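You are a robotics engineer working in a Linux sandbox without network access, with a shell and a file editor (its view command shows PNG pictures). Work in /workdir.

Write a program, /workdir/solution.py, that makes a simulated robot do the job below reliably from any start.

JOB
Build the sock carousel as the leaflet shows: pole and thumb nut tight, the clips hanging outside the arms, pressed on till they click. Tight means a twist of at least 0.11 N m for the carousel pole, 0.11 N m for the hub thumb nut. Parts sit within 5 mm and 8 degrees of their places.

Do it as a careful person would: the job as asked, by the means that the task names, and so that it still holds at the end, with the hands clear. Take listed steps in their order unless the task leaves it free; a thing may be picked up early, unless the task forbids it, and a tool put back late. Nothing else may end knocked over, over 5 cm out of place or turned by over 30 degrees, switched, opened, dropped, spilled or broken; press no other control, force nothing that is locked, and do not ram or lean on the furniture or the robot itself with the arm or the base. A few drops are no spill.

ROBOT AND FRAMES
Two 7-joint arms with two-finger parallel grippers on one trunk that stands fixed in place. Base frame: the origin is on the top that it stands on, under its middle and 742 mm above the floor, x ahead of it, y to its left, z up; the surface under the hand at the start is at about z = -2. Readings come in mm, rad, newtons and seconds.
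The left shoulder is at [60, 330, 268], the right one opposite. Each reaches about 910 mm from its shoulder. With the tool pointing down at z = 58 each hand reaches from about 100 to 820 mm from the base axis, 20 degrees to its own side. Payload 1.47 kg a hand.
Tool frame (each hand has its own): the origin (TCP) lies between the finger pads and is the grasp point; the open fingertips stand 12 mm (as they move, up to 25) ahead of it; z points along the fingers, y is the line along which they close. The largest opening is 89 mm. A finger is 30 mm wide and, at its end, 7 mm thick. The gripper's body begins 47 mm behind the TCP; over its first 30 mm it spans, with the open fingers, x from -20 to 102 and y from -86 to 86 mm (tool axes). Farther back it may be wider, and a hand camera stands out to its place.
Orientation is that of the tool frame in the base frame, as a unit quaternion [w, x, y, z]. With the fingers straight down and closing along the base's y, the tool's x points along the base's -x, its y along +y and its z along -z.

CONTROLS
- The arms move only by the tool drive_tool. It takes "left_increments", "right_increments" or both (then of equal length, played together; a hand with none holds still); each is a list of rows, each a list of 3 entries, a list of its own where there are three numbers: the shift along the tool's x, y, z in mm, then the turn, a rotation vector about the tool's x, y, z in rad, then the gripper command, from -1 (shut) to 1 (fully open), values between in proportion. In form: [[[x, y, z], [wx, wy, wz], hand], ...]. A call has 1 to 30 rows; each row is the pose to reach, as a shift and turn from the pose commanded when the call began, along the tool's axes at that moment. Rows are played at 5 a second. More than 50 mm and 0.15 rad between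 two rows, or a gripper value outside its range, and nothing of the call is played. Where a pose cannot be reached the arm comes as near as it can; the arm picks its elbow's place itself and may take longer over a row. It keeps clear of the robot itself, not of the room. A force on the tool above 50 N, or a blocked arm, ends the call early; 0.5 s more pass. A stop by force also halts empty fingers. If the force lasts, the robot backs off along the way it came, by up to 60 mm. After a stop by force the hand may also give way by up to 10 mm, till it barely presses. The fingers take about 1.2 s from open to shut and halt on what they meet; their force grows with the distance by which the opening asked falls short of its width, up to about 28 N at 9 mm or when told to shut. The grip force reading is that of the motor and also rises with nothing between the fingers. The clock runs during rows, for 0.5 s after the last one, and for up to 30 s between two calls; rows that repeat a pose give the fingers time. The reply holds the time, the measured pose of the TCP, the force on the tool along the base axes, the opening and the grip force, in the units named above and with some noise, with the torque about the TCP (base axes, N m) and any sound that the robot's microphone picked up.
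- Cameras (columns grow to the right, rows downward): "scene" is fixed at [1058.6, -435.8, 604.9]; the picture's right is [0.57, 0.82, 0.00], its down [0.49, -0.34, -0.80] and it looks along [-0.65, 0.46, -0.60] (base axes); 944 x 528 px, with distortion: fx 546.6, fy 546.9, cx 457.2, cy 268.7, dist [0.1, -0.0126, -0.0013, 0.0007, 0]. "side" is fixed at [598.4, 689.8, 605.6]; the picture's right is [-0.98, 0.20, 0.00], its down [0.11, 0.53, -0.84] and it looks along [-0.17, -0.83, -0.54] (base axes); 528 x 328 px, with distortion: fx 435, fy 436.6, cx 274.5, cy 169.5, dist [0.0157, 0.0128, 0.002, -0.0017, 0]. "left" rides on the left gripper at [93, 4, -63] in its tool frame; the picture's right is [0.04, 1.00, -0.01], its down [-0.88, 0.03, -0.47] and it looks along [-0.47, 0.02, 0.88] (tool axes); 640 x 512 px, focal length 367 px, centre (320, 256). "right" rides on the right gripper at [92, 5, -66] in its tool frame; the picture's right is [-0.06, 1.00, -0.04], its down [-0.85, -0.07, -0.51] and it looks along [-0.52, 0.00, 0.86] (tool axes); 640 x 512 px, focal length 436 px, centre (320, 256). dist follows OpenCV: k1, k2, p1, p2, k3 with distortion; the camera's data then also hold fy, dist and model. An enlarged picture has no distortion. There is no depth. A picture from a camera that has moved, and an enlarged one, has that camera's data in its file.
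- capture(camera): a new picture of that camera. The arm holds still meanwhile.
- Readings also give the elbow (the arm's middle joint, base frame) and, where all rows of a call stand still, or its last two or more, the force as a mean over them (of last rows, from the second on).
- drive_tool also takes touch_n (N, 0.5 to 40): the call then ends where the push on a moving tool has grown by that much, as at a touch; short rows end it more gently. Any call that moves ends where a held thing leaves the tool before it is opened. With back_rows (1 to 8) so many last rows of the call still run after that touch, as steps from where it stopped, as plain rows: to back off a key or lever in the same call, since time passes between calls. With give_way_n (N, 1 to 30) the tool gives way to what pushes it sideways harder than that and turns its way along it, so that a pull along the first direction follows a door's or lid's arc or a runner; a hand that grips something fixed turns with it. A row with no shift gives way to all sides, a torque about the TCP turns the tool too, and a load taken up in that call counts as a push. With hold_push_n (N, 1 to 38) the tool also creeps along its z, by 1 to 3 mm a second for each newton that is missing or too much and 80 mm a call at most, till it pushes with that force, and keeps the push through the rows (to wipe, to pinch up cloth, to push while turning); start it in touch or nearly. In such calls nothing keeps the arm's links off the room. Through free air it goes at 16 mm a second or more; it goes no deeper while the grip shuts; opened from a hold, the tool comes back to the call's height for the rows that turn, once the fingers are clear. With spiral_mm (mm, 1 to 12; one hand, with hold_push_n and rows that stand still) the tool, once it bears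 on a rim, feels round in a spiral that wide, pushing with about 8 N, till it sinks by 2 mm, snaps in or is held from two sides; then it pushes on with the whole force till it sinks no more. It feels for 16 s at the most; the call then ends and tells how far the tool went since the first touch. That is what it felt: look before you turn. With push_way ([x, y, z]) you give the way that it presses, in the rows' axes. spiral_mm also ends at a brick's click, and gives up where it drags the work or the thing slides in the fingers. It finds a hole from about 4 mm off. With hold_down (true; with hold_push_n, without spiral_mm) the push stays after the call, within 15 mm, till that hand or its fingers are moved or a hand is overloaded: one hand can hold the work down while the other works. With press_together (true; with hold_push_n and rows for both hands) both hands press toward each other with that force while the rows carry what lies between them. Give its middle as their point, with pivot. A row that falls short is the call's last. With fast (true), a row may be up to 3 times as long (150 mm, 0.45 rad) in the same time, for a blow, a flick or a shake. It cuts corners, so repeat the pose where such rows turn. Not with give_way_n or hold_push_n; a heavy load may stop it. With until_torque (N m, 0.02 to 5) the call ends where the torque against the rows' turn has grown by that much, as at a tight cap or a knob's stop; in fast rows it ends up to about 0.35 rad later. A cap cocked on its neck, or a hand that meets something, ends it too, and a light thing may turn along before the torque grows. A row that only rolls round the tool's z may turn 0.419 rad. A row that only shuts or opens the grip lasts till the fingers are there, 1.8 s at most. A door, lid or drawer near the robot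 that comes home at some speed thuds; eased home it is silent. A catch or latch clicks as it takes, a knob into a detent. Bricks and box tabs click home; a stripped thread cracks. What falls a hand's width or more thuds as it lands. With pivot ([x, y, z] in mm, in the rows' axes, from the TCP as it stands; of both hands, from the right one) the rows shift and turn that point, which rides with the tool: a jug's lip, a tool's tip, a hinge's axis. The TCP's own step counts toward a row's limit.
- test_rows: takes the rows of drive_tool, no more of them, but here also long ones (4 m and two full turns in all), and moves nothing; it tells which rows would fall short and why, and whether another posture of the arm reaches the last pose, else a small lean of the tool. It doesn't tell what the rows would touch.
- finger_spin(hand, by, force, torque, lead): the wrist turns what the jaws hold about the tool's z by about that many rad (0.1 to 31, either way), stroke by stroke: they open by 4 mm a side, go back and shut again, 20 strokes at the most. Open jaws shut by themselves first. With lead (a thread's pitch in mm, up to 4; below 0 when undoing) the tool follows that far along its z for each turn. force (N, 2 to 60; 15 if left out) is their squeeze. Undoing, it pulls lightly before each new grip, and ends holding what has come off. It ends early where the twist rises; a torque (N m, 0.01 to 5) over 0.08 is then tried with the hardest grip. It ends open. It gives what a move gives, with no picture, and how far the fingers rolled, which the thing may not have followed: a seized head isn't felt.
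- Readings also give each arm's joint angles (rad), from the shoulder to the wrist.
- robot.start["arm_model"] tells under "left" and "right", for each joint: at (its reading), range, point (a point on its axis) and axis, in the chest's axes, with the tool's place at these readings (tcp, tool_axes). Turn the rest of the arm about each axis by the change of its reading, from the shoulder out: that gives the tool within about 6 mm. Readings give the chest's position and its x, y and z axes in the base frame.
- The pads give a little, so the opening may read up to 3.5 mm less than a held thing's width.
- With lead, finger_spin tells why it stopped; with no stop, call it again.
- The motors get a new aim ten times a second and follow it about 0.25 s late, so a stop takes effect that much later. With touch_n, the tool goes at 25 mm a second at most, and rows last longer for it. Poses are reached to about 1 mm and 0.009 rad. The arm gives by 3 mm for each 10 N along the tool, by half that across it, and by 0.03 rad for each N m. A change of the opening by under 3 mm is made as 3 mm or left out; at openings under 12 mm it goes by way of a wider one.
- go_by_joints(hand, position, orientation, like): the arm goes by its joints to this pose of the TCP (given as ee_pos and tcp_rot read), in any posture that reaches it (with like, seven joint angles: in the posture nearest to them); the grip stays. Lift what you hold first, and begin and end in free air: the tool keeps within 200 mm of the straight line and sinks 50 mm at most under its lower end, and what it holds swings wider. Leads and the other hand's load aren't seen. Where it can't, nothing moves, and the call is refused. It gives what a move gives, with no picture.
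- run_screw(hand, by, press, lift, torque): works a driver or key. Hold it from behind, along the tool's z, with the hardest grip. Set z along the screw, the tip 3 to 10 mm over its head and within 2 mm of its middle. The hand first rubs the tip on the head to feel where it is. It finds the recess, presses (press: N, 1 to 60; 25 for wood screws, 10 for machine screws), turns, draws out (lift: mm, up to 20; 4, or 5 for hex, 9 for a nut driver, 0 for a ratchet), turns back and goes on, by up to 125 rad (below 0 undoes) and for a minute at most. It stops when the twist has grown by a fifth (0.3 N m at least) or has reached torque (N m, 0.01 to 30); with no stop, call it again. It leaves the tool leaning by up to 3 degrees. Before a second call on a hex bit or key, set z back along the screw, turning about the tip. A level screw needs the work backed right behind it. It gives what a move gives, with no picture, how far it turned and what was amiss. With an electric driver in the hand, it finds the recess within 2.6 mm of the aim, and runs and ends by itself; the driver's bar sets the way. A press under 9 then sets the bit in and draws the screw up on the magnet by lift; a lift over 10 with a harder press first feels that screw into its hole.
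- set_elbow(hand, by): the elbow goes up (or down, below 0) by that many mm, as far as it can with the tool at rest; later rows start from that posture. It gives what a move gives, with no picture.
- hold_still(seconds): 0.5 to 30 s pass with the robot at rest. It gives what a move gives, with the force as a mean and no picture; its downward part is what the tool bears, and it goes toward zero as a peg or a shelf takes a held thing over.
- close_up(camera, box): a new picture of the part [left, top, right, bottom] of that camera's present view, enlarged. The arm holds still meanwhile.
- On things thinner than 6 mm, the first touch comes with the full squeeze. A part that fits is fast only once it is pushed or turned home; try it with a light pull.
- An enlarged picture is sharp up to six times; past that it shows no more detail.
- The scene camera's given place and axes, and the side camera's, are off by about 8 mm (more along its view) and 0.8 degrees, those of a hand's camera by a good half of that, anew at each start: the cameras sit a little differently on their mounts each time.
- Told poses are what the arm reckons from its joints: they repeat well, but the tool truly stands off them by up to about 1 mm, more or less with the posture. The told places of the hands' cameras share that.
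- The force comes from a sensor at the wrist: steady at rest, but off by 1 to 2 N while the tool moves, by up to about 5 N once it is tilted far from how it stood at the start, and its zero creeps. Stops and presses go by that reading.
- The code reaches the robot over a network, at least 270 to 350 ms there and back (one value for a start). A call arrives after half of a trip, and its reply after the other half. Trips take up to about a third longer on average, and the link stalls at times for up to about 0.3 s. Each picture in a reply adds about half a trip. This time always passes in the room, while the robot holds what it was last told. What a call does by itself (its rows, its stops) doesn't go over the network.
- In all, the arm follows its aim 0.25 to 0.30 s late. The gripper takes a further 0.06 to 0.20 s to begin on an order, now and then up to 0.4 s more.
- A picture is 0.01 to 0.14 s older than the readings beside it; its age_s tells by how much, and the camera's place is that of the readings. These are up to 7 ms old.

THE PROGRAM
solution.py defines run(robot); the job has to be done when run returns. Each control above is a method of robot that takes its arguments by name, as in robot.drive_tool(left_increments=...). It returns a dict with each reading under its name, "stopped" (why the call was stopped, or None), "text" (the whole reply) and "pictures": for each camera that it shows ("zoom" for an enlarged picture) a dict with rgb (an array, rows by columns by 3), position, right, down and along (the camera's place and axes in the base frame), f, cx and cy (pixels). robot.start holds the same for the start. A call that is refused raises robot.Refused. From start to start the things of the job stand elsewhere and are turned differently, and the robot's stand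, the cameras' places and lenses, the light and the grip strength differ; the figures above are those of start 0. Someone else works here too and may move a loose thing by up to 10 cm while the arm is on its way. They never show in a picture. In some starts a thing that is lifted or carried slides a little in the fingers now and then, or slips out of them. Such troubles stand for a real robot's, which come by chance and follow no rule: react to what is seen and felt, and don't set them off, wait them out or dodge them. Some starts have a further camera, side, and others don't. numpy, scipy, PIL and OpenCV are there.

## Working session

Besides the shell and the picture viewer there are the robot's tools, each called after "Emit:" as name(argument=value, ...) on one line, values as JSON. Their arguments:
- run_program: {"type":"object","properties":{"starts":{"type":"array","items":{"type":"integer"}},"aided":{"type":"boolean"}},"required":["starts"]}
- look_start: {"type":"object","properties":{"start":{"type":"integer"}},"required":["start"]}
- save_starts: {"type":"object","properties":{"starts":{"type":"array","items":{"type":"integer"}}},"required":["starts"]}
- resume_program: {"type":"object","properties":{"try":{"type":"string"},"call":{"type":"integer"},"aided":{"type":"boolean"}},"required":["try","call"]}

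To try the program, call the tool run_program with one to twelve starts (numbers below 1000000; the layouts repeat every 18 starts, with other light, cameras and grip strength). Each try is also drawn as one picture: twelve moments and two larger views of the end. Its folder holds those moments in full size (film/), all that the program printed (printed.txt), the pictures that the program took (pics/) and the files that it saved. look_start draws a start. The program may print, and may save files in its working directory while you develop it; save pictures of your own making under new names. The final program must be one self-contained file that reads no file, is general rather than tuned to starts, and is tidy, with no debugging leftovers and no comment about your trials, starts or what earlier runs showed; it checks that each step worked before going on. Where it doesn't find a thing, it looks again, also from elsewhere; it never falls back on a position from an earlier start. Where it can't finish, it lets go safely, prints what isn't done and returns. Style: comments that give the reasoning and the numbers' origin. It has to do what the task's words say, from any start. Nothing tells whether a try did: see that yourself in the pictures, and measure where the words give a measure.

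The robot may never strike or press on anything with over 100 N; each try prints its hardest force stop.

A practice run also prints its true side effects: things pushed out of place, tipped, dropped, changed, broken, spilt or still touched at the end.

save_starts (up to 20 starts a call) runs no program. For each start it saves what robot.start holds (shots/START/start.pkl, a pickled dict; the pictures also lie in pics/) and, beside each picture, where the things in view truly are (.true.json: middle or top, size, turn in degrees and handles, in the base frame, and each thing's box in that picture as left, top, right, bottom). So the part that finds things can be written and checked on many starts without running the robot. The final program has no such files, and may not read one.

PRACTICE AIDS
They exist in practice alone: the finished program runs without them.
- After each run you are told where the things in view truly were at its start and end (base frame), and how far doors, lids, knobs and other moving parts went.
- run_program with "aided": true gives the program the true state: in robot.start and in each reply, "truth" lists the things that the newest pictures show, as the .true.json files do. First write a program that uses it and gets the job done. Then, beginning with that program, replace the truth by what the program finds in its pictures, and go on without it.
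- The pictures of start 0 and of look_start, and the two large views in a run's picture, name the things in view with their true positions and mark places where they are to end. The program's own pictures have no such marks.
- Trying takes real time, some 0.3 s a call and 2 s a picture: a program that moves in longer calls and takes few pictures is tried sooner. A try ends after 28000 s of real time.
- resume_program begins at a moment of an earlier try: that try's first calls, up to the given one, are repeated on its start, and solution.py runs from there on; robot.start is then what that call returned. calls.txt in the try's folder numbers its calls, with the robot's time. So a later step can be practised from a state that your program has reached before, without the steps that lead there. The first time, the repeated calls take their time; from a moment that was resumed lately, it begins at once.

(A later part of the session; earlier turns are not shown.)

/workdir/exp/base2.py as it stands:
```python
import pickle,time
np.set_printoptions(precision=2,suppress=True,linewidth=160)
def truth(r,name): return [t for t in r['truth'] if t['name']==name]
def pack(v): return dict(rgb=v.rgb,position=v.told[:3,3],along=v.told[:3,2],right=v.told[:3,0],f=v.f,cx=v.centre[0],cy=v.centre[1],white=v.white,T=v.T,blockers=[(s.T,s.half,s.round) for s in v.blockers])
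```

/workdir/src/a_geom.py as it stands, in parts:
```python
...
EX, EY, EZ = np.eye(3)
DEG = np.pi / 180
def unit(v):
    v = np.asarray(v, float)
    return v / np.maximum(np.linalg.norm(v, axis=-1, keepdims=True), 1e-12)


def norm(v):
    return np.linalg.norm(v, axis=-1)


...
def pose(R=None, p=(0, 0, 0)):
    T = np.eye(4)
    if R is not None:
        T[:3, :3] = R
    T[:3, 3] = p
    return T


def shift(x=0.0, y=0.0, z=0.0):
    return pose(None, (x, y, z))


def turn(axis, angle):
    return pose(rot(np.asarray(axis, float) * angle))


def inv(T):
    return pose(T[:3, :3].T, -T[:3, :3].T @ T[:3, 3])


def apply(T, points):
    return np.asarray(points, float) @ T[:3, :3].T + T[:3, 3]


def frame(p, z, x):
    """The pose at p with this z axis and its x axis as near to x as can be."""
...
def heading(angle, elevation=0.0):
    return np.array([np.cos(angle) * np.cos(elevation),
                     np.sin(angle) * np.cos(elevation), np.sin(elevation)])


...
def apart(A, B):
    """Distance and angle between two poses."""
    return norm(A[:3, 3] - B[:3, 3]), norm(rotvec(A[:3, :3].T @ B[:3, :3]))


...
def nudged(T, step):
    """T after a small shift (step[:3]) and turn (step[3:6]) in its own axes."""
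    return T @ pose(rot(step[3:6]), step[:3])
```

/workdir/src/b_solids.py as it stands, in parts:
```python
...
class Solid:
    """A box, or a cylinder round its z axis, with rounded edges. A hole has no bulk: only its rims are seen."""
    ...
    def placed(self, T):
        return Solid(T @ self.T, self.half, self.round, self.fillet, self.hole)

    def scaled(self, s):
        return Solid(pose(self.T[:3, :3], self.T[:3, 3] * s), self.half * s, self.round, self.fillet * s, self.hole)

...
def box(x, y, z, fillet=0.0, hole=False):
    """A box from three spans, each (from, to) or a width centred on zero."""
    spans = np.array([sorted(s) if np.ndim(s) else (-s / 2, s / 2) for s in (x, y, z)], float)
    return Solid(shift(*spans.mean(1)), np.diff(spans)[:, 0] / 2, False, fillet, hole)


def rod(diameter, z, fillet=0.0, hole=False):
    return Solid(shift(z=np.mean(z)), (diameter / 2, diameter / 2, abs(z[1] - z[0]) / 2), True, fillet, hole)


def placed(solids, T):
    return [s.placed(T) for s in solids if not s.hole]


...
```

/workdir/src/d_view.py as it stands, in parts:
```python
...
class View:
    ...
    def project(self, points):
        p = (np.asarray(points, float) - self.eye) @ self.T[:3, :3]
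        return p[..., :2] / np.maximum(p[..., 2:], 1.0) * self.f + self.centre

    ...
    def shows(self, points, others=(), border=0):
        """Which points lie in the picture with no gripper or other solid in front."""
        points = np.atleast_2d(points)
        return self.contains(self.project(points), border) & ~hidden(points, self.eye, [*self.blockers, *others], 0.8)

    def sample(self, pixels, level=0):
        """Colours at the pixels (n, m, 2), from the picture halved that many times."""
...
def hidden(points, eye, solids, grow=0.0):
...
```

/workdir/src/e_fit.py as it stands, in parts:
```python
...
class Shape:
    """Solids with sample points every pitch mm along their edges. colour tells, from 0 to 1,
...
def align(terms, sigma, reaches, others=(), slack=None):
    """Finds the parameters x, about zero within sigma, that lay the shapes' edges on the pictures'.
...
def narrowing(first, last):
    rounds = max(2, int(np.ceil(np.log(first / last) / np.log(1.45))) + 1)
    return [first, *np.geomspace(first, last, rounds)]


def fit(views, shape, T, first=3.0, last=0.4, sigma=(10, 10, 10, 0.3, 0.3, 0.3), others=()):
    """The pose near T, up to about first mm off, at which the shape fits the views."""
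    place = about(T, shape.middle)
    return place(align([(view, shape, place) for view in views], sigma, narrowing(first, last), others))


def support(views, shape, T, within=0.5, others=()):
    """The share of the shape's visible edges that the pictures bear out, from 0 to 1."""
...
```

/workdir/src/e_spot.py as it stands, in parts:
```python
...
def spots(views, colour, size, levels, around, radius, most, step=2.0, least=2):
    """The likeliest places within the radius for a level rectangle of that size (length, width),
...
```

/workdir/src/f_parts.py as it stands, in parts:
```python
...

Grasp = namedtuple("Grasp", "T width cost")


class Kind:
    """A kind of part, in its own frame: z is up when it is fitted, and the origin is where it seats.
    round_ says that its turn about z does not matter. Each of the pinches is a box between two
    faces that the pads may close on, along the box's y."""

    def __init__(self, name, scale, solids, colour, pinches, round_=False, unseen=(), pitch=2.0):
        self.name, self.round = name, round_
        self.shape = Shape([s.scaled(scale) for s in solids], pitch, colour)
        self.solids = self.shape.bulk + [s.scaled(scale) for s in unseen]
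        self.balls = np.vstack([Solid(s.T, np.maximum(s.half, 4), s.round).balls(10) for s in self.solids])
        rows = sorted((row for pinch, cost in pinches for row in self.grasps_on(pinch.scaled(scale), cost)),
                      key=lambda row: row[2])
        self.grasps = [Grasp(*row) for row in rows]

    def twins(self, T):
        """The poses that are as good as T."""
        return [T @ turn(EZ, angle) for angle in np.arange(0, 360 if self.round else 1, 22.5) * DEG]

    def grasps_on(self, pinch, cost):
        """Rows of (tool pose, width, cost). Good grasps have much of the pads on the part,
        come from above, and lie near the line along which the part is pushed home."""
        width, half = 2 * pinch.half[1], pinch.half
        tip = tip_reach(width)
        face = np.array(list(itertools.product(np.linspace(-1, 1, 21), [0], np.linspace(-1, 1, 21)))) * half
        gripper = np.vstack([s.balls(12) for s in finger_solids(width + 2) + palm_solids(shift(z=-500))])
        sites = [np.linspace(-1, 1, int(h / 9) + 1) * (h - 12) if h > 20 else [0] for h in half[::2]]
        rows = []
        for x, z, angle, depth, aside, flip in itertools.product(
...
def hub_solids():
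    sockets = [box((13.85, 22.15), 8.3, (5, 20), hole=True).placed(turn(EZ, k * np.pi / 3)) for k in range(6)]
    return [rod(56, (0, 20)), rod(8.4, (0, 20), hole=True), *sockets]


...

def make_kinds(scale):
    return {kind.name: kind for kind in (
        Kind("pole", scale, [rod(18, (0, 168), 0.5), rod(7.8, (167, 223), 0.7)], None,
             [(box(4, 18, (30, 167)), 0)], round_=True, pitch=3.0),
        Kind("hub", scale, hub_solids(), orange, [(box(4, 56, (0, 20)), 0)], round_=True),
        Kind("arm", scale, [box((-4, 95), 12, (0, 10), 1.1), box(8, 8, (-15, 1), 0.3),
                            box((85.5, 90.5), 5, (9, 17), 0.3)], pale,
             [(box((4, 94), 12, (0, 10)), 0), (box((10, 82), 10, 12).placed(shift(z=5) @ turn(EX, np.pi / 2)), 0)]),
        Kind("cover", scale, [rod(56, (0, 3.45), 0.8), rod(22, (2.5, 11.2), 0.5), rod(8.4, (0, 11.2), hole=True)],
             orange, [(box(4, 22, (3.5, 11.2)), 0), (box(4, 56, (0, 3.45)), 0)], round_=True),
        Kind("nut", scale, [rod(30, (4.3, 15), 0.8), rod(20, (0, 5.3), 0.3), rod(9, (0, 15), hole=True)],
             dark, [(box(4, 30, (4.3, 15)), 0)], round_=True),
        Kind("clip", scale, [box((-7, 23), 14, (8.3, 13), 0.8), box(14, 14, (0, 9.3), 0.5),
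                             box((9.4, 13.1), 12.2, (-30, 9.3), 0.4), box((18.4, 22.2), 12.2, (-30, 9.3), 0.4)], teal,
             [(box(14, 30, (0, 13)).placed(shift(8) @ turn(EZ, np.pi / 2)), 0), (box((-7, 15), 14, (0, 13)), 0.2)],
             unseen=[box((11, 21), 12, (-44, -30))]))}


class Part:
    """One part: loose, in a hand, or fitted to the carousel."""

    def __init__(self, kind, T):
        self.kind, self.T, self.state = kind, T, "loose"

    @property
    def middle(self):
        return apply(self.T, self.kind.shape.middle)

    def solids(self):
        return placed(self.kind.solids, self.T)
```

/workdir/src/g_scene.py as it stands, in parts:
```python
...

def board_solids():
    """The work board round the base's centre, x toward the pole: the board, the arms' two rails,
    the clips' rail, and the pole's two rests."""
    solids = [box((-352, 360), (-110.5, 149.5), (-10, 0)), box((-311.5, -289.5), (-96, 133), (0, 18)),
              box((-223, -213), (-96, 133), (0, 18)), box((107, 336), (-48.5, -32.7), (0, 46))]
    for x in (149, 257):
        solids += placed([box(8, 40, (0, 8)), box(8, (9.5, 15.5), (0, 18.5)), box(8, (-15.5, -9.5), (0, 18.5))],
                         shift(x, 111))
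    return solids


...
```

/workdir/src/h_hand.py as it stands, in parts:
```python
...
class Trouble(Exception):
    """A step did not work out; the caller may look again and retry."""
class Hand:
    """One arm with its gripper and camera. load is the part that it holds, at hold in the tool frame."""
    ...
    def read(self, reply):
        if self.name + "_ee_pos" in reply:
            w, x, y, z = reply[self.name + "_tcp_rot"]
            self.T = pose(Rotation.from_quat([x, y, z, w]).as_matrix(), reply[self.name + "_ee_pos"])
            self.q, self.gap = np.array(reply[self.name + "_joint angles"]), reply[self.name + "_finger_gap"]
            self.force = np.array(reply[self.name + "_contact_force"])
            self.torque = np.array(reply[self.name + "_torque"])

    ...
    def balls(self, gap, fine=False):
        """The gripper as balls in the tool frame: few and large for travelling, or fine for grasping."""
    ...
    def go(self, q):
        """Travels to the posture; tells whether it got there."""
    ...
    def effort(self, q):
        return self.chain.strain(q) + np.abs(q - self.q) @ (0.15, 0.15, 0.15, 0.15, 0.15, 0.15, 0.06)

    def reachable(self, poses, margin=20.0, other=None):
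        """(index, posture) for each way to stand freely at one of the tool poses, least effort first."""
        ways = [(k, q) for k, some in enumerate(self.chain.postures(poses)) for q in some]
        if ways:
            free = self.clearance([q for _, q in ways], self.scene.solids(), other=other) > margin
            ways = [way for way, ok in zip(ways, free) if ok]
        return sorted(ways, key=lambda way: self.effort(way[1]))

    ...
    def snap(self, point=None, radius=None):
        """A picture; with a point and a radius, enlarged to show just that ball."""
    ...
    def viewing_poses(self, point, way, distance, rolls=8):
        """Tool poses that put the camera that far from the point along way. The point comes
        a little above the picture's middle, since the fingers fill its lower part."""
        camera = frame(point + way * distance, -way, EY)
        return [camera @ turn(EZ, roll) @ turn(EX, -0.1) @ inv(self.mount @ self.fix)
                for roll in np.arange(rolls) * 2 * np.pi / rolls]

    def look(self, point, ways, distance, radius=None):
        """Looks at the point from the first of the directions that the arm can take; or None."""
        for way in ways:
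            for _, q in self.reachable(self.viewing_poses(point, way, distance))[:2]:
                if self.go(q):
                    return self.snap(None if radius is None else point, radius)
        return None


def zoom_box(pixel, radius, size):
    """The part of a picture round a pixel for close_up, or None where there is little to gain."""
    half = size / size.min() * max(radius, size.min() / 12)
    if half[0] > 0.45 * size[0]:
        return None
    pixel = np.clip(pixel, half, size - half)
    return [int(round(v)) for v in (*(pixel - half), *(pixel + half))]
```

```bash
cd /workdir && python3 - <<'E'
p='src/f_parts.py'; s=open(p).read()
a=s.index('Grasp = '); b=s.index('    def twins')
s=s[:a]+'''Grasp = namedtuple("Grasp", "T width cost")

# A way to lie: the size of the face that shows from above, how high over the
# table that face may be, and the poses that the part may have, seen from it.
Lie = namedtuple("Lie", "size heights poses")


def lie(size, heights, middle, depth, ups, along=EX, turns=(0, 180), slopes=(0,)):
    """The part's point middle is depth under the face, one of its axes ups is up, and along is the face's length."""
    return Lie(size, heights, [shift(z=-depth) @ turn(EZ, angle * DEG) @ turn(EY, slope * DEG) @ inv(frame(middle, up, along))
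                               for up in ups for angle in turns for slope in slopes])


class Kind:
    """A kind of part, in its own frame: z is up when it is fitted, and the origin is where it seats.
    round_ says that its turn about z does not matter. Each of the pinches is a box between two
    faces that the pads may close on, along the box's y."""

    def __init__(self, name, count, scale, solids, colour, pinches, lies, round_=False, pitch=2.0):
        self.name, self.count, self.round = name, count, round_
        self.shape = Shape([s.scaled(scale) for s in solids], pitch, colour)
        self.solids = self.shape.bulk
        self.balls = np.vstack([Solid(s.T, np.maximum(s.half, 4), s.round).balls(10) for s in self.solids])
        self.lies = [Lie(np.multiply(size, scale), np.multiply(heights, scale),
                         [pose(T[:3, :3], T[:3, 3] * scale) for T in poses]) for size, heights, poses in lies]
        rows = sorted((row for pinch, cost in pinches for row in self.grasps_on(pinch.scaled(scale), cost)),
                      key=lambda row: row[2])
        self.grasps = [Grasp(*row) for row in rows]

'''+s[b:]
a=s.index('def make_kinds'); b=s.index('class Part')
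s=s[:a]+'''def make_kinds(scale):
    return {kind.name: kind for kind in (
        Kind("hub", 1, scale, hub_solids(), orange, [(box(4, 56, (0, 20)), 0)],
             [lie([56], [20, 30], 10 * EZ, 10, [EZ, -EZ], turns=(0, 20, 40)),
              lie([56, 20], [33, 43], 10 * EZ, 5, [EY])], round_=True),
        Kind("cover", 1, scale, [rod(56, (0, 3.45), 0.8), rod(22, (2.5, 11.2), 0.5), rod(8.4, (0, 11.2), hole=True)],
             orange, [(box(4, 22, (3.5, 11.2)), 0), (box(4, 56, (0, 3.45)), 0)],
             [lie([56], [4, 13, 21], 2 * EZ, 1, [EZ, -EZ], turns=[0])], round_=True),
        Kind("nut", 1, scale, [rod(30, (4.3, 15), 0.8), rod(20, (0, 5.3), 0.3), rod(9, (0, 15), hole=True)],
             dark, [(box(4, 30, (4.3, 15)), 0)],
             [lie([30], [11, 17, 23], 10 * EZ, 3, [EZ, -EZ], turns=[0]),
              lie([30, 12], [20, 30], 9 * EZ, 5, [EY])], round_=True),
        Kind("pole", 1, scale, [rod(18, (0, 168), 0.5), rod(7.8, (167, 223), 0.7)], grey, [(box(4, 18, (30, 167)), 0)],
             [lie([168, 18], [9, 19, 28], 84 * EZ, 0, [EX], EZ, slopes=(-5, 0, 5))], round_=True, pitch=3.0),
        Kind("arm", 6, scale, [box((-4, 95), 12, (0, 10), 1.1), box(8, 8, (-15, 1), 0.3),
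                               box((85.5, 90.5), 5, (9, 17), 0.3)], pale,
             [(box((4, 94), 12, (0, 10)), 0), (box((10, 82), 10, 12).placed(shift(z=5) @ turn(EX, np.pi / 2)), 0)],
             [lie([99, 12], [11, 20, 29, 38, 47], (45.5, 0, 5), 4, [EZ, EY, -EY, -EZ], slopes=(-12, 0, 12))]),
        Kind("clip", 6, scale, [box((-7, 23), 14, (8.3, 13), 0.8), box(14, 14, (0, 9.3), 0.5),
                                box((9.4, 13.1), 12.2, (-15, 9.3), 0.4), box((18.4, 22.2), 12.2, (-15, 9.3), 0.4),
                                box((9.4, 22.2), 12.2, (-32, -14), 0.4), box((11, 21), 11, (-44, -31), 1.5)], teal,
             [(box(14, 30, (0, 13)).placed(shift(8) @ turn(EZ, np.pi / 2)), 0), (box((-7, 15), 14, (0, 13)), 0.2)],
             [lie([30, 14], [57, 65, 73], (8, 0, 13), 0, [EZ]),
              lie([55, 14], [12, 22], (15.8, 0, -15), 6, [EY, -EY, -EX], EZ)]))}


'''+s[b:]
open(p,'w').write(s)

p='src/g_scene.py'; s=open(p).read()
a=s.index('def board_solids'); 
s=s[:a]+'''def board_pieces():
    """The work board and what is built on it, with x toward the clips and z = 0 on its top:
    the board, the arms' two rails, the clips' rail, and the pole's two rests."""
    rest = [box(8, 40, (0, 8)), box(8, (9.5, 15.5), (0, 18.5)), box(8, (-15.5, -9.5), (0, 18.5))]
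    return [[box((-352, 360), (-110.5, 149.5), (-10, 0))], [box((-311.5, -289.5), (-96, 133), (0, 18))],
            [box((-223, -213), (-96, 133), (0, 18))], [box((107, 336), (-48.5, -32.7), (0, 46))],
            placed(rest, shift(149, 111)) + placed(rest, shift(257, 111))]


def leaflet_solid():
    """The leaflet's plate, from the middle of its lower edge, leaning toward +y."""
    return box(423, (0, 303), (-1.5, 0)).placed(turn(EX, 61.5 * DEG))


class Scene:
    """All that is known of the table. Until it has been seen, all under the leaflet's height is shunned."""

    def __init__(self):
        self.scale, self.kinds, self.parts = 0.97, None, []
        self.table, self.board, self.base, self.leaflet = 10.0, None, None, None
        self.furniture = [box((170, 2000), 4000, (0, 280))]

    def fixtures(self):
        """The table, the robot's post, and all else that is no part."""
        solids = [box(4000, 4000, (self.table - 200, self.table)), rod(120, (-50, 1200)), *self.furniture]
        if self.base is not None:
            base = [rod(136, (0, 12)), rod(70, (0, 15)), rod(27, (0, 26)), rod(8, (0, 40))]
            solids += placed([s.scaled(self.scale) for s in base], self.base)
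            solids += placed([leaflet_solid(), box(423, (0, 150), (0, 3))], self.leaflet)
        return solids

    def solids(self, without=()):
        return self.fixtures() + [s for part in self.parts if part.state != "held" and part not in without
                                  for s in part.solids()]

    def having(self, name, *states):
        return [part for part in self.parts if part.kind.name == name and (not states or part.state in states)]


'''
open(p,'w').write(s)

p='src/h_hand.py'; s=open(p).read()
a=s.index('    def look(self'); b=s.index('def zoom_box')
s=s[:a]+'''    def look_round(self, point, distance, count, elevation=65, radius=None, without=(), roll=False):
        """Up to count pictures of the point from well spread directions; with roll, the camera
        is also held another way up for each. Nothing but the parts without may be in the way."""
        ways = [heading(a * DEG, e * DEG) for e in (elevation, elevation - 18) for a in range(0, 360, 30)] + [EZ]
        solids = self.scene.solids(without)
        ways = [way for way in ways if not hidden(point[None] + 40 * way, point + distance * way, solids, 5)[0]]
        poses = [T for way in ways for T in self.viewing_poses(point, way, distance)]
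        options, views = self.reachable(poses) if poses else [], []

        def worth(option):
            camera = poses[option[0]] @ self.mount
            way = unit(camera[:3, 3] - point)
            spread = min([norm((way - unit(view.eye - point))[:2]) for view in views] + [0.65])
            rolled = min([norm(camera[:3, 0] - view.T[:3, 0]) for view in views] + [1.2])
            return 6 * spread + 3 * roll * rolled - 4 * abs(np.arcsin(way[2]) - elevation * DEG) - self.effort(option[1])

        for _ in range(count + 3):
            if options and len(views) < count:
                _, q = options.pop(int(np.argmax([worth(option) for option in options])))
                if self.go(q):
                    views.append(self.snap(None if radius is None else point, radius))
        return views


'''+s[b:]
open(p,'w').write(s)
E
cat > src/j_survey.py <<'E'
# --------------------------------------------------------------------------
# The survey: the board, the camera's true place, and every part.
# --------------------------------------------------------------------------

def nearest_views(views, point, count=4):
    """The views that show the point largest."""
    showing = [view for view in views if view.shows(point, border=20)[0]]
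    return sorted(showing, key=lambda view: norm(view.eye - point) / view.f)[:count]


def best_fit(views, shape, guesses, first, last, others=(), sigma=(10, 10, 10, 0.3, 0.3, 0.3)):
    """Fits the shape from each of the guesses: the best support, and its pose."""
    fits = [fit(views, shape, T, first, last, sigma, others) for T in guesses]
    supports = [support(views, shape, T, last, others) for T in fits]
    return max(supports), fits[int(np.argmax(supports))]


def grey_point(views):
    """Floor, table and leaflet are grey or white, so the middle tint of the dull pixels is the light's."""
    pixels = np.vstack([view.rgb[::4, ::4].reshape(-1, 3) for view in views]).astype(float)
    pixels = pixels[(pixels.min(1) > 50) & (pixels.max(1) < 245) & (pixels.max(1) < 1.4 * pixels.min(1))]
    return np.median(pixels / pixels.mean(1, keepdims=True), 0) if len(pixels) else 1.0


def mean_likeness(views, colour, points):
    values = [colour(view.sample(view.project(points)[None]))[0][view.shows(points)] for view in views]
    return np.concatenate(values + [[0]]).mean()


def overview(hand):
    """Looks over the whole table from high up, and finds the board, the base and the leaflet roughly."""
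    scene, side, views = hand.scene, np.sign(hand.chain.shoulder[1]), []
    hand.other.rest()
    for x, y in ((450, 550), (700, 330), (480, 300), (280, 220), (280, -130), (480, 0), (700, 0)):
        views += hand.look_round(np.array([x, side * y, 0.0]), 580, 1, 78)
    if not views:
        raise Trouble("the hand can't look over the table")
    hand.white = grey_point(views)
    for view in views:
        view.white = hand.white
    score, board = (spots(views, wooden, (690, 252), [8], (450, 0), (650, 800), 1, 8, 1) + [(0, None)])[0]
    if score < 0.4:
        raise Trouble("the board is not to be seen")
    score, base = (spots(views, grey, [131], [5, 15, 25], board[:3, 3], 150, 1, 4, 1) + [(0, None)])[0]
    if score < 0.45:
        raise Trouble("the base is not to be seen")
    # The clips' rail tells the board's ends apart.
    half = np.array(list(itertools.product(range(80, 350, 6), range(-130, 130, 6), [50])))
    board = max(board, board @ turn(EZ, np.pi), key=lambda T: mean_likeness(views, teal, apply(T, half)))
    scene.board, scene.base = board @ shift(-4, -19), base @ shift(z=-7)
    scene.leaflet = find_leaflet(views, scene.board @ shift(z=-10), 6)
    scene.furniture = [box((-430, 430), (-150, 220), (0, 75)).placed(scene.board)]
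    return views


def find_leaflet(views, beside, within):
    """The leaflet stands somewhere behind the board and faces it."""
    shape = Shape([leaflet_solid()], 10)
    guesses = [beside @ shift(x, y) @ turn(EZ, angle * DEG)
               for x in range(-120, 151, 45) for y in (190, 230, 270) for angle in range(-36, 25, 12)]
    return best_fit(views, shape, guesses, 30, within, sigma=(50, 50, 5, 1e-3, 1e-3, 0.2))[1]


def recognise(kind, views, table, around, radius, most, within, others=(), least=2):
    """What may be parts of this kind within the radius: (how sure, pose), the surest first."""
    found = []
    for size, heights, poses in kind.lies:
        for score, spot in spots(views, kind.shape.colour, size, table + heights, around, radius, most, 2.0, least):
            if score > 0.3:
                fitted, T = best_fit(nearest_views(views, spot[:3, 3]), kind.shape, [spot @ T for T in poses],
                                     4, within, others)
                found.append((fitted * min(1, 0.5 + score), T))
    return sorted(found, key=lambda entry: -entry[0])


def calibrate(hand, views):
    """Finds the camera's true place and the kit's scale from pictures of the hub, which has the crispest edges."""
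    scene, kind = hand.scene, hand.scene.kinds["hub"]
    seen = []
    for _, spot in spots(views, orange, [54], [10, 20, 30], scene.base[:3, 3], 350, 3, 3, 1):
        close = hand.look_round(spot[:3, 3], 260, 1, 85, 60)
        seen += recognise(kind, close, -2, spot[:3, 3], 70, 1, 0.5, least=1)[:1]
        if seen and seen[-1][0] > 0.75:
            break
    if not seen:
        raise Trouble("the hub is not to be seen")
    T = max(seen, key=lambda entry: entry[0])[1]
    middle = apply(T, kind.shape.middle)
    close = hand.look_round(middle, 220, 3, 80, 55, roll=True) + hand.look_round(middle, 240, 5, 52, 55, roll=True)

    def term(view):
        return view, kind.shape, lambda x: (view.T @ inv(nudged(view.T, x[6:12])) @ nudged(T, x[:6])
                                            @ np.diag([1 + x[12]] * 3 + [1]))

    # The camera is told to about 5 mm and half a degree, and kits differ by some percent.
    x = align([term(view) for view in close], [15, 15, 15, 0.1, 0.1, 0.3, 5, 5, 5, 0.01, 0.01, 0.01, 0.04],
              [12, 12, *narrowing(12, 0.25), 0.25, 0.25])
    fix, T = nudged(hand.fix, x[6:12]), nudged(T, x[:6]) @ np.diag([1 + x[12]] * 3 + [1])
    for view in views + close:
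        view.T = view.told @ fix
    print('cal', [round(s, 2) for s, _ in seen], len(close), '%.2f' % support(close, kind.shape, T, 0.3), x[6:9], x[9:12] / DEG, 'scale %.3f' % (scene.scale * (1 + x[12])))
    if len(close) < 5 or support(close, kind.shape, T, 0.3) < 0.4:
        raise Trouble("the pictures of the hub don't agree")
    hand.fix, scene.scale = fix, scene.scale * (1 + x[12])
    scene.kinds = make_kinds(scene.scale)


E
cat > exp/e15.py <<'E'
def run(robot):
    sc=Scene(); sc.kinds=make_kinds(sc.scale)
    R=Hand(robot,'right',sc); L=Hand(robot,'left',sc); R.other=L; L.other=R
    log=[]; tag=['over']; snap=R.snap
    def logged(*a):
        v=snap(*a); log.append((tag[0],R.T,R.q,v)); return v
    R.snap=logged; t0=time.time()
    try:
        V=overview(R); tag[0]='cal'
        try: calibrate(R,V)
        except Trouble as e: print(e)
        tag[0]='survey'
        for x,y in ((-300,-40),(-300,130),(-60,40),(150,40),(330,30)): R.look_round(apply(sc.board,(x,y,10)),350,3,68)
    finally:
        R.rest(); tr={}
        for t in robot.capture(camera='scene')['truth']+robot.start['truth']: tr[t['name'],tuple(np.round(np.array(t['centre'])/6))]=t
        print(len(tr),len(log),'%.0f s'%(time.time()-t0))
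        pickle.dump((list(tr.values()),dict(board=sc.board,base=sc.base,leaflet=sc.leaflet,scale=sc.scale,fix=R.fix,white=R.white),[(a,b,c,pack(v)) for a,b,c,v in log]),open('log.pkl','wb'))
E
./mk.sh 900 src/*_*.py exp/base2.py exp/e15.py; cd dev; python3 -c "
from lib import *
t=time.time(); K=make_kinds(.97); print({k:len(v.grasps) for k,v in K.items()},time.time()-t)"
```

```text
Traceback (most recent call last):
  File "<string>", line 2, in <module>
    from lib import *
  File "/workdir/dev/lib.py", line 4, in <module>
    from truths import truth as true_things
ModuleNotFoundError: No module named 'truths'
```

Emit:
run_program(starts=[36,37,38,39,40,41,42,43,44], aided=true)

```text
start 36: the program crashed; ended at 8 s after 3 calls; force stops 0; side effects: none; picture: runs/023_start36/film.png
truly, at the start (base frame, mm): arm hub middle [549.0, -47.0, 18.0], turned -86.0 degrees; hub cover middle [489.0, -119.0, 14.0], turned -138.0 degrees; carousel arm middle [711.0, -226.0, 12.0], turned -165.0 degrees; carousel arm middle [545.0, -132.0, 14.0], turned 53.0 degrees; carousel arm middle [561.0, -324.0, 7.0], turned 29.0 degrees; carousel arm middle [618.0, -166.0, 27.0], turned -32.0 degrees; carousel arm middle [598.0, -188.0, 27.0], turned -30.0 degrees; carousel arm middle [510.0, -207.0, 20.0], turned 150.0 degrees; carousel pole middle [185.0, 26.0, 25.0], turned -122.0 degrees; hub thumb nut middle [380.0, -134.0, 16.0], turned 55.0 degrees; sock clip middle [362.0, 113.0, 37.0], turned 46.0 degrees; sock clip middle [327.0, 136.0, 36.0], turned 58.0 degrees; sock clip middle [284.0, 145.0, 38.0], turned 58.0 degrees; sock clip middle [266.0, 171.0, 37.0], turned 55.0 degrees; sock clip middle [221.0, 184.0, 38.0], turned 58.0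 degrees; sock clip middle [190.0, 204.0, 38.0], turned 58.0 degrees
truly, at the end (base frame, mm): arm hub middle [549.0, -47.0, 18.0], turned -86.0 degrees; hub cover middle [489.0, -119.0, 14.0], turned -138.0 degrees; carousel arm middle [711.0, -226.0, 12.0], turned -165.0 degrees; carousel arm middle [545.0, -132.0, 14.0], turned 53.0 degrees; carousel arm middle [561.0, -324.0, 7.0], turned 29.0 degrees; carousel arm middle [618.0, -166.0, 27.0], turned -32.0 degrees; carousel arm middle [598.0, -188.0, 27.0], turned -30.0 degrees; carousel arm middle [510.0, -207.0, 20.0], turned 150.0 degrees; carousel pole middle [185.0, 26.0, 25.0], turned -122.0 degrees; hub thumb nut middle [380.0, -134.0, 16.0], turned 55.0 degrees; sock clip middle [362.0, 113.0, 37.0], turned 46.0 degrees; sock clip middle [327.0, 136.0, 36.0], turned 58.0 degrees; sock clip middle [284.0, 145.0, 38.0], turned 58.0 degrees; sock clip middle [266.0, 171.0, 37.0], turned 55.0 degrees; sock clip middle [221.0, 184.0, 38.0], turned 58.0 degrees; sock clip middle [190.0, 204.0, 38.0], turned 58.0 degrees
16 0 9 s
Traceback (most recent call last):
  File "solution.py", line 1310, in run
    _run(robot)
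    ~~~~^^^^^^^
  File "solution.py", line 1290, in run
    V=overview(R); tag[0]='cal'
  File "solution.py", line 1207, in overview
    raise Trouble("the hand can't look over the table")
<run_path>.Trouble: the hand can't look over the table

start 37: the program crashed; ended at 7 s after 3 calls; force stops 0; side effects: none; picture: runs/023_start37/film.png
truly, at the start (base frame, mm): arm hub middle [362.0, -226.0, 14.0], turned -77.0 degrees; hub cover middle [356.0, -327.0, 10.0], turned 125.0 degrees; carousel arm middle [210.0, -386.0, 8.0], turned 26.0 degrees; carousel arm middle [433.0, -395.0, 0.0], turned 8.0 degrees; carousel arm middle [168.0, -305.0, 10.0], turned 111.0 degrees; carousel arm middle [258.0, -242.0, 23.0], turned 174.0 degrees; carousel arm middle [250.0, -202.0, 23.0], turned -176.0 degrees; carousel arm middle [249.0, -174.0, 23.0], turned 179.0 degrees; carousel pole middle [703.0, -170.0, 20.0], turned 91.0 degrees; hub thumb nut middle [403.0, -123.0, 3.0], turned 165.0 degrees; sock clip middle [614.0, -321.0, 33.0], turned -89.0 degrees; sock clip middle [650.0, -321.0, 33.0], turned -89.0 degrees; sock clip middle [686.0, -320.0, 33.0], turned -89.0 degrees; sock clip middle [725.0, -332.0, 32.0], turned -109.0 degrees; sock clip middle [766.0, -331.0, 32.0], turned -101.0 degrees; sock clip middle [795.0, -318.0, 33.0], turned -87.0 degrees
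truly, at the end (base frame, mm): arm hub middle [362.0, -226.0, 14.0], turned -77.0 degrees; hub cover middle [356.0, -327.0, 10.0], turned 125.0 degrees; carousel arm middle [210.0, -386.0, 8.0], turned 26.0 degrees; carousel arm middle [433.0, -395.0, 0.0], turned 8.0 degrees; carousel arm middle [168.0, -305.0, 10.0], turned 111.0 degrees; carousel arm middle [258.0, -242.0, 23.0], turned 174.0 degrees; carousel arm middle [250.0, -202.0, 23.0], turned -176.0 degrees; carousel arm middle [249.0, -174.0, 23.0], turned 179.0 degrees; carousel pole middle [703.0, -170.0, 20.0], turned 91.0 degrees; hub thumb nut middle [403.0, -123.0, 3.0], turned 165.0 degrees; sock clip middle [614.0, -321.0, 33.0], turned -89.0 degrees; sock clip middle [650.0, -321.0, 33.0], turned -89.0 degrees; sock clip middle [686.0, -320.0, 33.0], turned -89.0 degrees; sock clip middle [725.0, -332.0, 32.0], turned -109.0 degrees; sock clip middle [766.0, -331.0, 32.0], turned -101.0 degrees; sock clip middle [795.0, -318.0, 33.0], turned -87.0 degrees
16 0 7 s
Traceback (most recent call last):
  File "solution.py", line 1310, in run
    _run(robot)
    ~~~~^^^^^^^
  File "solution.py", line 1290, in run
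    V=overview(R); tag[0]='cal'
  File "solution.py", line 1207, in overview
    raise Trouble("the hand can't look over the table")
<run_path>.Trouble: the hand can't look over the table

start 38: the program crashed; ended at 7 s after 3 calls; force stops 0; side effects: none; picture: runs/023_start38/film.png
truly, at the start (base frame, mm): arm hub middle [406.0, -392.0, 19.0], turned -126.0 degrees; hub cover middle [408.0, -255.0, 15.0], turned -14.0 degrees; carousel arm middle [357.0, -412.0, 15.0], turned 87.0 degrees; carousel arm middle [418.0, -196.0, 8.0], turned 178.0 degrees; carousel arm middle [281.0, -128.0, 8.0], turned -103.0 degrees; carousel arm middle [305.0, -294.0, 15.0], turned -97.0 degrees; carousel arm middle [299.0, -260.0, 29.0], turned -175.0 degrees; carousel arm middle [297.0, -228.0, 29.0], turned -3.0 degrees; carousel pole middle [762.0, -264.0, 26.0], turned 87.0 degrees; hub thumb nut middle [717.0, -332.0, 17.0], turned 152.0 degrees; sock clip middle [645.0, -411.0, 39.0], turned -90.0 degrees; sock clip middle [697.0, -412.0, 39.0], turned -93.0 degrees; sock clip middle [732.0, -423.0, 38.0], turned -84.0 degrees; sock clip middle [770.0, -416.0, 39.0], turned -93.0 degrees; sock clip middle [807.0, -418.0, 39.0], turned -93.0 degrees; sock clip middle [844.0, -420.0, 39.0], turned -93.0 degrees
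truly, at the end (base frame, mm): arm hub middle [406.0, -392.0, 19.0], turned -126.0 degrees; hub cover middle [408.0, -255.0, 15.0], turned -14.0 degrees; carousel arm middle [357.0, -412.0, 15.0], turned 87.0 degrees; carousel arm middle [418.0, -196.0, 8.0], turned 178.0 degrees; carousel arm middle [281.0, -128.0, 8.0], turned -103.0 degrees; carousel arm middle [305.0, -294.0, 15.0], turned -97.0 degrees; carousel arm middle [299.0, -260.0, 29.0], turned -175.0 degrees; carousel arm middle [297.0, -228.0, 29.0], turned -3.0 degrees; carousel pole middle [762.0, -264.0, 26.0], turned 87.0 degrees; hub thumb nut middle [717.0, -332.0, 17.0], turned 152.0 degrees; sock clip middle [645.0, -411.0, 39.0], turned -90.0 degrees; sock clip middle [697.0, -412.0, 39.0], turned -93.0 degrees; sock clip middle [732.0, -423.0, 38.0], turned -84.0 degrees; sock clip middle [770.0, -416.0, 39.0], turned -93.0 degrees; sock clip middle [807.0, -418.0, 39.0], turned -93.0 degrees; sock clip middle [844.0, -420.0, 39.0], turned -93.0 degrees
16 0 8 s
Traceback (most recent call last):
  File "solution.py", line 1310, in run
    _run(robot)
    ~~~~^^^^^^^
  File "solution.py", line 1290, in run
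    V=overview(R); tag[0]='cal'
  File "solution.py", line 1207, in overview
    raise Trouble("the hand can't look over the table")
<run_path>.Trouble: the hand can't look over the table

start 39: the program crashed; ended at 8 s after 3 calls; force stops 0; side effects: none; picture: runs/023_start39/film.png
truly, at the start (base frame, mm): arm hub middle [394.0, -343.0, 11.0], turned 173.0 degrees; hub cover middle [412.0, -255.0, 7.0], turned 64.0 degrees; carousel arm middle [150.0, -277.0, -1.0], turned -85.0 degrees; carousel arm middle [256.0, -349.0, 19.0], turned -109.0 degrees; carousel arm middle [403.0, -403.0, 7.0], turned -179.0 degrees; carousel arm middle [269.0, -276.0, 21.0], turned 3.0 degrees; carousel arm middle [266.0, -236.0, 21.0], turned -177.0 degrees; carousel arm middle [265.0, -205.0, 21.0], turned -176.0 degrees; carousel pole middle [740.0, -179.0, 18.0], turned 93.0 degrees; hub thumb nut middle [587.0, -150.0, 9.0], turned -91.0 degrees; sock clip middle [641.0, -348.0, 31.0], turned -74.0 degrees; sock clip middle [671.0, -348.0, 31.0], turned -89.0 degrees; sock clip middle [730.0, -351.0, 30.0], turned -78.0 degrees; sock clip middle [767.0, -333.0, 32.0], turned -87.0 degrees; sock clip middle [803.0, -345.0, 31.0], turned -80.0 degrees; sock clip middle [833.0, -329.0, 32.0], turned -86.0 degrees
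truly, at the end (base frame, mm): arm hub middle [394.0, -343.0, 11.0], turned 173.0 degrees; hub cover middle [412.0, -255.0, 7.0], turned 64.0 degrees; carousel arm middle [150.0, -277.0, -1.0], turned -85.0 degrees; carousel arm middle [256.0, -349.0, 19.0], turned -109.0 degrees; carousel arm middle [403.0, -403.0, 7.0], turned -179.0 degrees; carousel arm middle [269.0, -276.0, 21.0], turned 3.0 degrees; carousel arm middle [266.0, -236.0, 21.0], turned -177.0 degrees; carousel arm middle [265.0, -205.0, 21.0], turned -176.0 degrees; carousel pole middle [740.0, -179.0, 18.0], turned 93.0 degrees; hub thumb nut middle [587.0, -150.0, 9.0], turned -91.0 degrees; sock clip middle [641.0, -348.0, 31.0], turned -74.0 degrees; sock clip middle [671.0, -348.0, 31.0], turned -89.0 degrees; sock clip middle [730.0, -351.0, 30.0], turned -78.0 degrees; sock clip middle [767.0, -333.0, 32.0], turned -87.0 degrees; sock clip middle [803.0, -345.0, 31.0], turned -80.0 degrees; sock clip middle [833.0, -329.0, 32.0], turned -86.0 degrees
16 0 8 s
Traceback (most recent call last):
  File "solution.py", line 1310, in run
    _run(robot)
    ~~~~^^^^^^^
  File "solution.py", line 1290, in run
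    V=overview(R); tag[0]='cal'
  File "solution.py", line 1207, in overview
    raise Trouble("the hand can't look over the table")
<run_path>.Trouble: the hand can't look over the table

start 40: the program crashed; ended at 7 s after 3 calls; force stops 0; side effects: none; picture: runs/023_start40/film.png
truly, at the start (base frame, mm): arm hub middle [404.0, -275.0, 12.0], turned 55.0 degrees; hub cover middle [375.0, -171.0, 8.0], turned 140.0 degrees; carousel arm middle [324.0, -329.0, 8.0], turned -102.0 degrees; carousel arm middle [236.0, -290.0, 21.0], turned -164.0 degrees; carousel arm middle [269.0, -253.0, 21.0], turned -178.0 degrees; carousel arm middle [267.0, -215.0, 21.0], turned 3.0 degrees; carousel arm middle [279.0, -164.0, 21.0], turned -170.0 degrees; carousel arm middle [272.0, -145.0, 8.0], turned -116.0 degrees; carousel pole middle [710.0, -136.0, 17.0], turned -70.0 degrees; hub thumb nut middle [567.0, -105.0, 10.0], turned 166.0 degrees; sock clip middle [628.0, -301.0, 29.0], turned -111.0 degrees; sock clip middle [669.0, -298.0, 29.0], turned -86.0 degrees; sock clip middle [696.0, -282.0, 31.0], turned -88.0 degrees; sock clip middle [732.0, -281.0, 31.0], turned -88.0 degrees; sock clip middle [767.0, -280.0, 31.0], turned -88.0 degrees; sock clip middle [815.0, -278.0, 31.0], turned -73.0 degrees
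truly, at the end (base frame, mm): arm hub middle [404.0, -275.0, 12.0], turned 55.0 degrees; hub cover middle [375.0, -171.0, 8.0], turned 140.0 degrees; carousel arm middle [324.0, -329.0, 8.0], turned -102.0 degrees; carousel arm middle [236.0, -290.0, 21.0], turned -164.0 degrees; carousel arm middle [269.0, -253.0, 21.0], turned -178.0 degrees; carousel arm middle [267.0, -215.0, 21.0], turned 3.0 degrees; carousel arm middle [279.0, -164.0, 21.0], turned -170.0 degrees; carousel arm middle [272.0, -145.0, 8.0], turned -116.0 degrees; carousel pole middle [710.0, -136.0, 17.0], turned -70.0 degrees; hub thumb nut middle [567.0, -105.0, 10.0], turned 166.0 degrees; sock clip middle [628.0, -301.0, 29.0], turned -111.0 degrees; sock clip middle [669.0, -298.0, 29.0], turned -86.0 degrees; sock clip middle [696.0, -282.0, 31.0], turned -88.0 degrees; sock clip middle [732.0, -281.0, 31.0], turned -88.0 degrees; sock clip middle [767.0, -280.0, 31.0], turned -88.0 degrees; sock clip middle [815.0, -278.0, 31.0], turned -73.0 degrees
16 0 8 s
Traceback (most recent call last):
  File "solution.py", line 1310, in run
    _run(robot)
    ~~~~^^^^^^^
  File "solution.py", line 1290, in run
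    V=overview(R); tag[0]='cal'
  File "solution.py", line 1207, in overview
    raise Trouble("the hand can't look over the table")
<run_path>.Trouble: the hand can't look over the table

start 41: the program crashed; ended at 8 s after 3 calls; force stops 0; side effects: none; picture: runs/023_start41/film.png
truly, at the start (base frame, mm): arm hub middle [402.0, -331.0, 17.0], turned 1.0 degrees; hub cover middle [393.0, -222.0, 14.0], turned -162.0 degrees; carousel arm middle [276.0, -373.0, 26.0], turned -173.0 degrees; carousel arm middle [200.0, -303.0, 14.0], turned -85.0 degrees; carousel arm middle [148.0, -259.0, 10.0], turned 74.0 degrees; carousel arm middle [279.0, -280.0, 26.0], turned -4.0 degrees; carousel arm middle [282.0, -243.0, 26.0], turned -4.0 degrees; carousel arm middle [280.0, -183.0, 20.0], turned -141.0 degrees; carousel pole middle [731.0, -244.0, 24.0], turned 86.0 degrees; hub thumb nut middle [662.0, -304.0, 15.0], turned 54.0 degrees; sock clip middle [618.0, -392.0, 36.0], turned -112.0 degrees; sock clip middle [658.0, -401.0, 35.0], turned -73.0 degrees; sock clip middle [703.0, -389.0, 36.0], turned -94.0 degrees; sock clip middle [744.0, -405.0, 35.0], turned -80.0 degrees; sock clip middle [774.0, -393.0, 36.0], turned -94.0 degrees; sock clip middle [809.0, -395.0, 36.0], turned -94.0 degrees
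truly, at the end (base frame, mm): arm hub middle [402.0, -331.0, 17.0], turned 1.0 degrees; hub cover middle [393.0, -222.0, 14.0], turned -162.0 degrees; carousel arm middle [276.0, -373.0, 26.0], turned -173.0 degrees; carousel arm middle [200.0, -303.0, 14.0], turned -85.0 degrees; carousel arm middle [148.0, -259.0, 10.0], turned 74.0 degrees; carousel arm middle [279.0, -280.0, 26.0], turned -4.0 degrees; carousel arm middle [282.0, -243.0, 26.0], turned -4.0 degrees; carousel arm middle [280.0, -183.0, 20.0], turned -141.0 degrees; carousel pole middle [731.0, -244.0, 24.0], turned 86.0 degrees; hub thumb nut middle [662.0, -304.0, 15.0], turned 54.0 degrees; sock clip middle [618.0, -392.0, 36.0], turned -112.0 degrees; sock clip middle [658.0, -401.0, 35.0], turned -73.0 degrees; sock clip middle [703.0, -389.0, 36.0], turned -94.0 degrees; sock clip middle [744.0, -405.0, 35.0], turned -80.0 degrees; sock clip middle [774.0, -393.0, 36.0], turned -94.0 degrees; sock clip middle [809.0, -395.0, 36.0], turned -94.0 degrees
16 0 8 s
Traceback (most recent call last):
  File "solution.py", line 1310, in run
    _run(robot)
    ~~~~^^^^^^^
  File "solution.py", line 1290, in run
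    V=overview(R); tag[0]='cal'
  File "solution.py", line 1207, in overview
    raise Trouble("the hand can't look over the table")
<run_path>.Trouble: the hand can't look over the table

start 42: the program crashed; ended at 7 s after 3 calls; force stops 0; side effects: none; picture: runs/023_start42/film.png
truly, at the start (base frame, mm): arm hub middle [366.0, -366.0, 13.0], turned -7.0 degrees; hub cover middle [397.0, -231.0, 9.0], turned -75.0 degrees; carousel arm middle [263.0, -402.0, 22.0], turned -2.0 degrees; carousel arm middle [265.0, -364.0, 22.0], turned 178.0 degrees; carousel arm middle [187.0, -423.0, 9.0], turned 93.0 degrees; carousel arm middle [268.0, -289.0, 22.0], turned -2.0 degrees; carousel arm middle [270.0, -251.0, 22.0], turned 178.0 degrees; carousel arm middle [273.0, -220.0, 22.0], turned 178.0 degrees; carousel pole middle [727.0, -242.0, 20.0], turned 88.0 degrees; hub thumb nut middle [682.0, -301.0, 11.0], turned -58.0 degrees; sock clip middle [629.0, -387.0, 33.0], turned -92.0 degrees; sock clip middle [665.0, -389.0, 33.0], turned -92.0 degrees; sock clip middle [701.0, -390.0, 33.0], turned -92.0 degrees; sock clip middle [737.0, -392.0, 33.0], turned -92.0 degrees; sock clip middle [780.0, -403.0, 32.0], turned -82.0 degrees; sock clip middle [820.0, -395.0, 33.0], turned -91.0 degrees
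truly, at the end (base frame, mm): arm hub middle [366.0, -366.0, 13.0], turned -7.0 degrees; hub cover middle [397.0, -231.0, 9.0], turned -75.0 degrees; carousel arm middle [263.0, -402.0, 22.0], turned -2.0 degrees; carousel arm middle [265.0, -364.0, 22.0], turned 178.0 degrees; carousel arm middle [187.0, -423.0, 9.0], turned 93.0 degrees; carousel arm middle [268.0, -289.0, 22.0], turned -2.0 degrees; carousel arm middle [270.0, -251.0, 22.0], turned 178.0 degrees; carousel arm middle [273.0, -220.0, 22.0], turned 178.0 degrees; carousel pole middle [727.0, -242.0, 20.0], turned 88.0 degrees; hub thumb nut middle [682.0, -301.0, 11.0], turned -58.0 degrees; sock clip middle [629.0, -387.0, 33.0], turned -92.0 degrees; sock clip middle [665.0, -389.0, 33.0], turned -92.0 degrees; sock clip middle [701.0, -390.0, 33.0], turned -92.0 degrees; sock clip middle [737.0, -392.0, 33.0], turned -92.0 degrees; sock clip middle [780.0, -403.0, 32.0], turned -82.0 degrees; sock clip middle [820.0, -395.0, 33.0], turned -91.0 degrees
16 0 8 s
Traceback (most recent call last):
  File "solution.py", line 1310, in run
    _run(robot)
    ~~~~^^^^^^^
  File "solution.py", line 1290, in run
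    V=overview(R); tag[0]='cal'
  File "solution.py", line 1207, in overview
    raise Trouble("the hand can't look over the table")
<run_path>.Trouble: the hand can't look over the table

start 43: the program crashed; ended at 7 s after 3 calls; force stops 0; side effects: none; picture: runs/023_start43/film.png
truly, at the start (base frame, mm): arm hub middle [582.0, -429.0, 14.0], turned 37.0 degrees; hub cover middle [484.0, -413.0, 10.0], turned 139.0 degrees; carousel arm middle [627.0, -533.0, 8.0], turned -132.0 degrees; carousel arm middle [557.0, -613.0, 10.0], turned 9.0 degrees; carousel arm middle [382.0, -529.0, 3.0], turned 81.0 degrees; carousel arm middle [497.0, -527.0, 23.0], turned -102.0 degrees; carousel arm middle [459.0, -521.0, 23.0], turned -100.0 degrees; carousel arm middle [426.0, -504.0, 23.0], turned -101.0 degrees; carousel pole middle [510.0, -59.0, 20.0], turned 170.0 degrees; hub thumb nut middle [562.0, -136.0, 11.0], turned 56.0 degrees; sock clip middle [651.0, -176.0, 33.0], turned -16.0 degrees; sock clip middle [649.0, -140.0, 33.0], turned -10.0 degrees; sock clip middle [655.0, -104.0, 33.0], turned -10.0 degrees; sock clip middle [672.0, -72.0, 32.0], turned -19.0 degrees; sock clip middle [686.0, -31.0, 31.0], turned -25.0 degrees; sock clip middle [678.0, 11.0, 33.0], turned -23.0 degrees
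truly, at the end (base frame, mm): arm hub middle [582.0, -429.0, 14.0], turned 37.0 degrees; hub cover middle [484.0, -413.0, 10.0], turned 139.0 degrees; carousel arm middle [627.0, -533.0, 8.0], turned -132.0 degrees; carousel arm middle [557.0, -613.0, 10.0], turned 9.0 degrees; carousel arm middle [382.0, -529.0, 3.0], turned 81.0 degrees; carousel arm middle [497.0, -527.0, 23.0], turned -102.0 degrees; carousel arm middle [459.0, -521.0, 23.0], turned -100.0 degrees; carousel arm middle [426.0, -504.0, 23.0], turned -101.0 degrees; carousel pole middle [510.0, -59.0, 20.0], turned 170.0 degrees; hub thumb nut middle [562.0, -136.0, 11.0], turned 56.0 degrees; sock clip middle [651.0, -176.0, 33.0], turned -16.0 degrees; sock clip middle [649.0, -140.0, 33.0], turned -10.0 degrees; sock clip middle [655.0, -104.0, 33.0], turned -10.0 degrees; sock clip middle [672.0, -72.0, 32.0], turned -19.0 degrees; sock clip middle [686.0, -31.0, 31.0], turned -25.0 degrees; sock clip middle [678.0, 11.0, 33.0], turned -23.0 degrees
16 0 7 s
Traceback (most recent call last):
  File "solution.py", line 1310, in run
    _run(robot)
    ~~~~^^^^^^^
  File "solution.py", line 1290, in run
    V=overview(R); tag[0]='cal'
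  File "solution.py", line 1207, in overview
    raise Trouble("the hand can't look over the table")
<run_path>.Trouble: the hand can't look over the table

start 44: the program crashed; ended at 7 s after 3 calls; force stops 0; side effects: none; picture: runs/023_start44/film.png
truly, at the start (base frame, mm): arm hub middle [358.0, -399.0, 18.0], turned 94.0 degrees; hub cover middle [378.0, -267.0, 14.0], turned -109.0 degrees; carousel arm middle [281.0, -375.0, 27.0], turned -156.0 degrees; carousel arm middle [212.0, -137.0, 4.0], turned 103.0 degrees; carousel arm middle [226.0, -318.0, 26.0], turned 158.0 degrees; carousel arm middle [259.0, -289.0, 27.0], turned 176.0 degrees; carousel arm middle [253.0, -261.0, 27.0], turned 175.0 degrees; carousel arm middle [252.0, -217.0, 27.0], turned 176.0 degrees; carousel pole middle [701.0, -259.0, 25.0], turned 86.0 degrees; hub thumb nut middle [848.0, -428.0, 5.0], turned 164.0 degrees; sock clip middle [598.0, -413.0, 36.0], turned -91.0 degrees; sock clip middle [636.0, -402.0, 37.0], turned -94.0 degrees; sock clip middle [685.0, -407.0, 37.0], turned -91.0 degrees; sock clip middle [716.0, -418.0, 36.0], turned -89.0 degrees; sock clip middle [743.0, -410.0, 37.0], turned -94.0 degrees; sock clip middle [770.0, -420.0, 36.0], turned -94.0 degrees
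truly, at the end (base frame, mm): arm hub middle [358.0, -399.0, 18.0], turned 94.0 degrees; hub cover middle [378.0, -267.0, 14.0], turned -109.0 degrees; carousel arm middle [281.0, -375.0, 27.0], turned -156.0 degrees; carousel arm middle [212.0, -137.0, 4.0], turned 103.0 degrees; carousel arm middle [226.0, -318.0, 26.0], turned 158.0 degrees; carousel arm middle [259.0, -289.0, 27.0], turned 176.0 degrees; carousel arm middle [253.0, -261.0, 27.0], turned 175.0 degrees; carousel arm middle [252.0, -217.0, 27.0], turned 176.0 degrees; carousel pole middle [701.0, -259.0, 25.0], turned 86.0 degrees; hub thumb nut middle [848.0, -428.0, 5.0], turned 164.0 degrees; sock clip middle [598.0, -413.0, 36.0], turned -91.0 degrees; sock clip middle [636.0, -402.0, 37.0], turned -94.0 degrees; sock clip middle [685.0, -407.0, 37.0], turned -91.0 degrees; sock clip middle [716.0, -418.0, 36.0], turned -89.0 degrees; sock clip middle [743.0, -410.0, 37.0], turned -94.0 degrees; sock clip middle [770.0, -420.0, 36.0], turned -94.0 degrees
16 0 8 s
Traceback (most recent call last):
  File "solution.py", line 1310, in run
    _run(robot)
    ~~~~^^^^^^^
  File "solution.py", line 1290, in run
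    V=overview(R); tag[0]='cal'
  File "solution.py", line 1207, in overview
    raise Trouble("the hand can't look over the table")
<run_path>.Trouble: the hand can't look over the table
```

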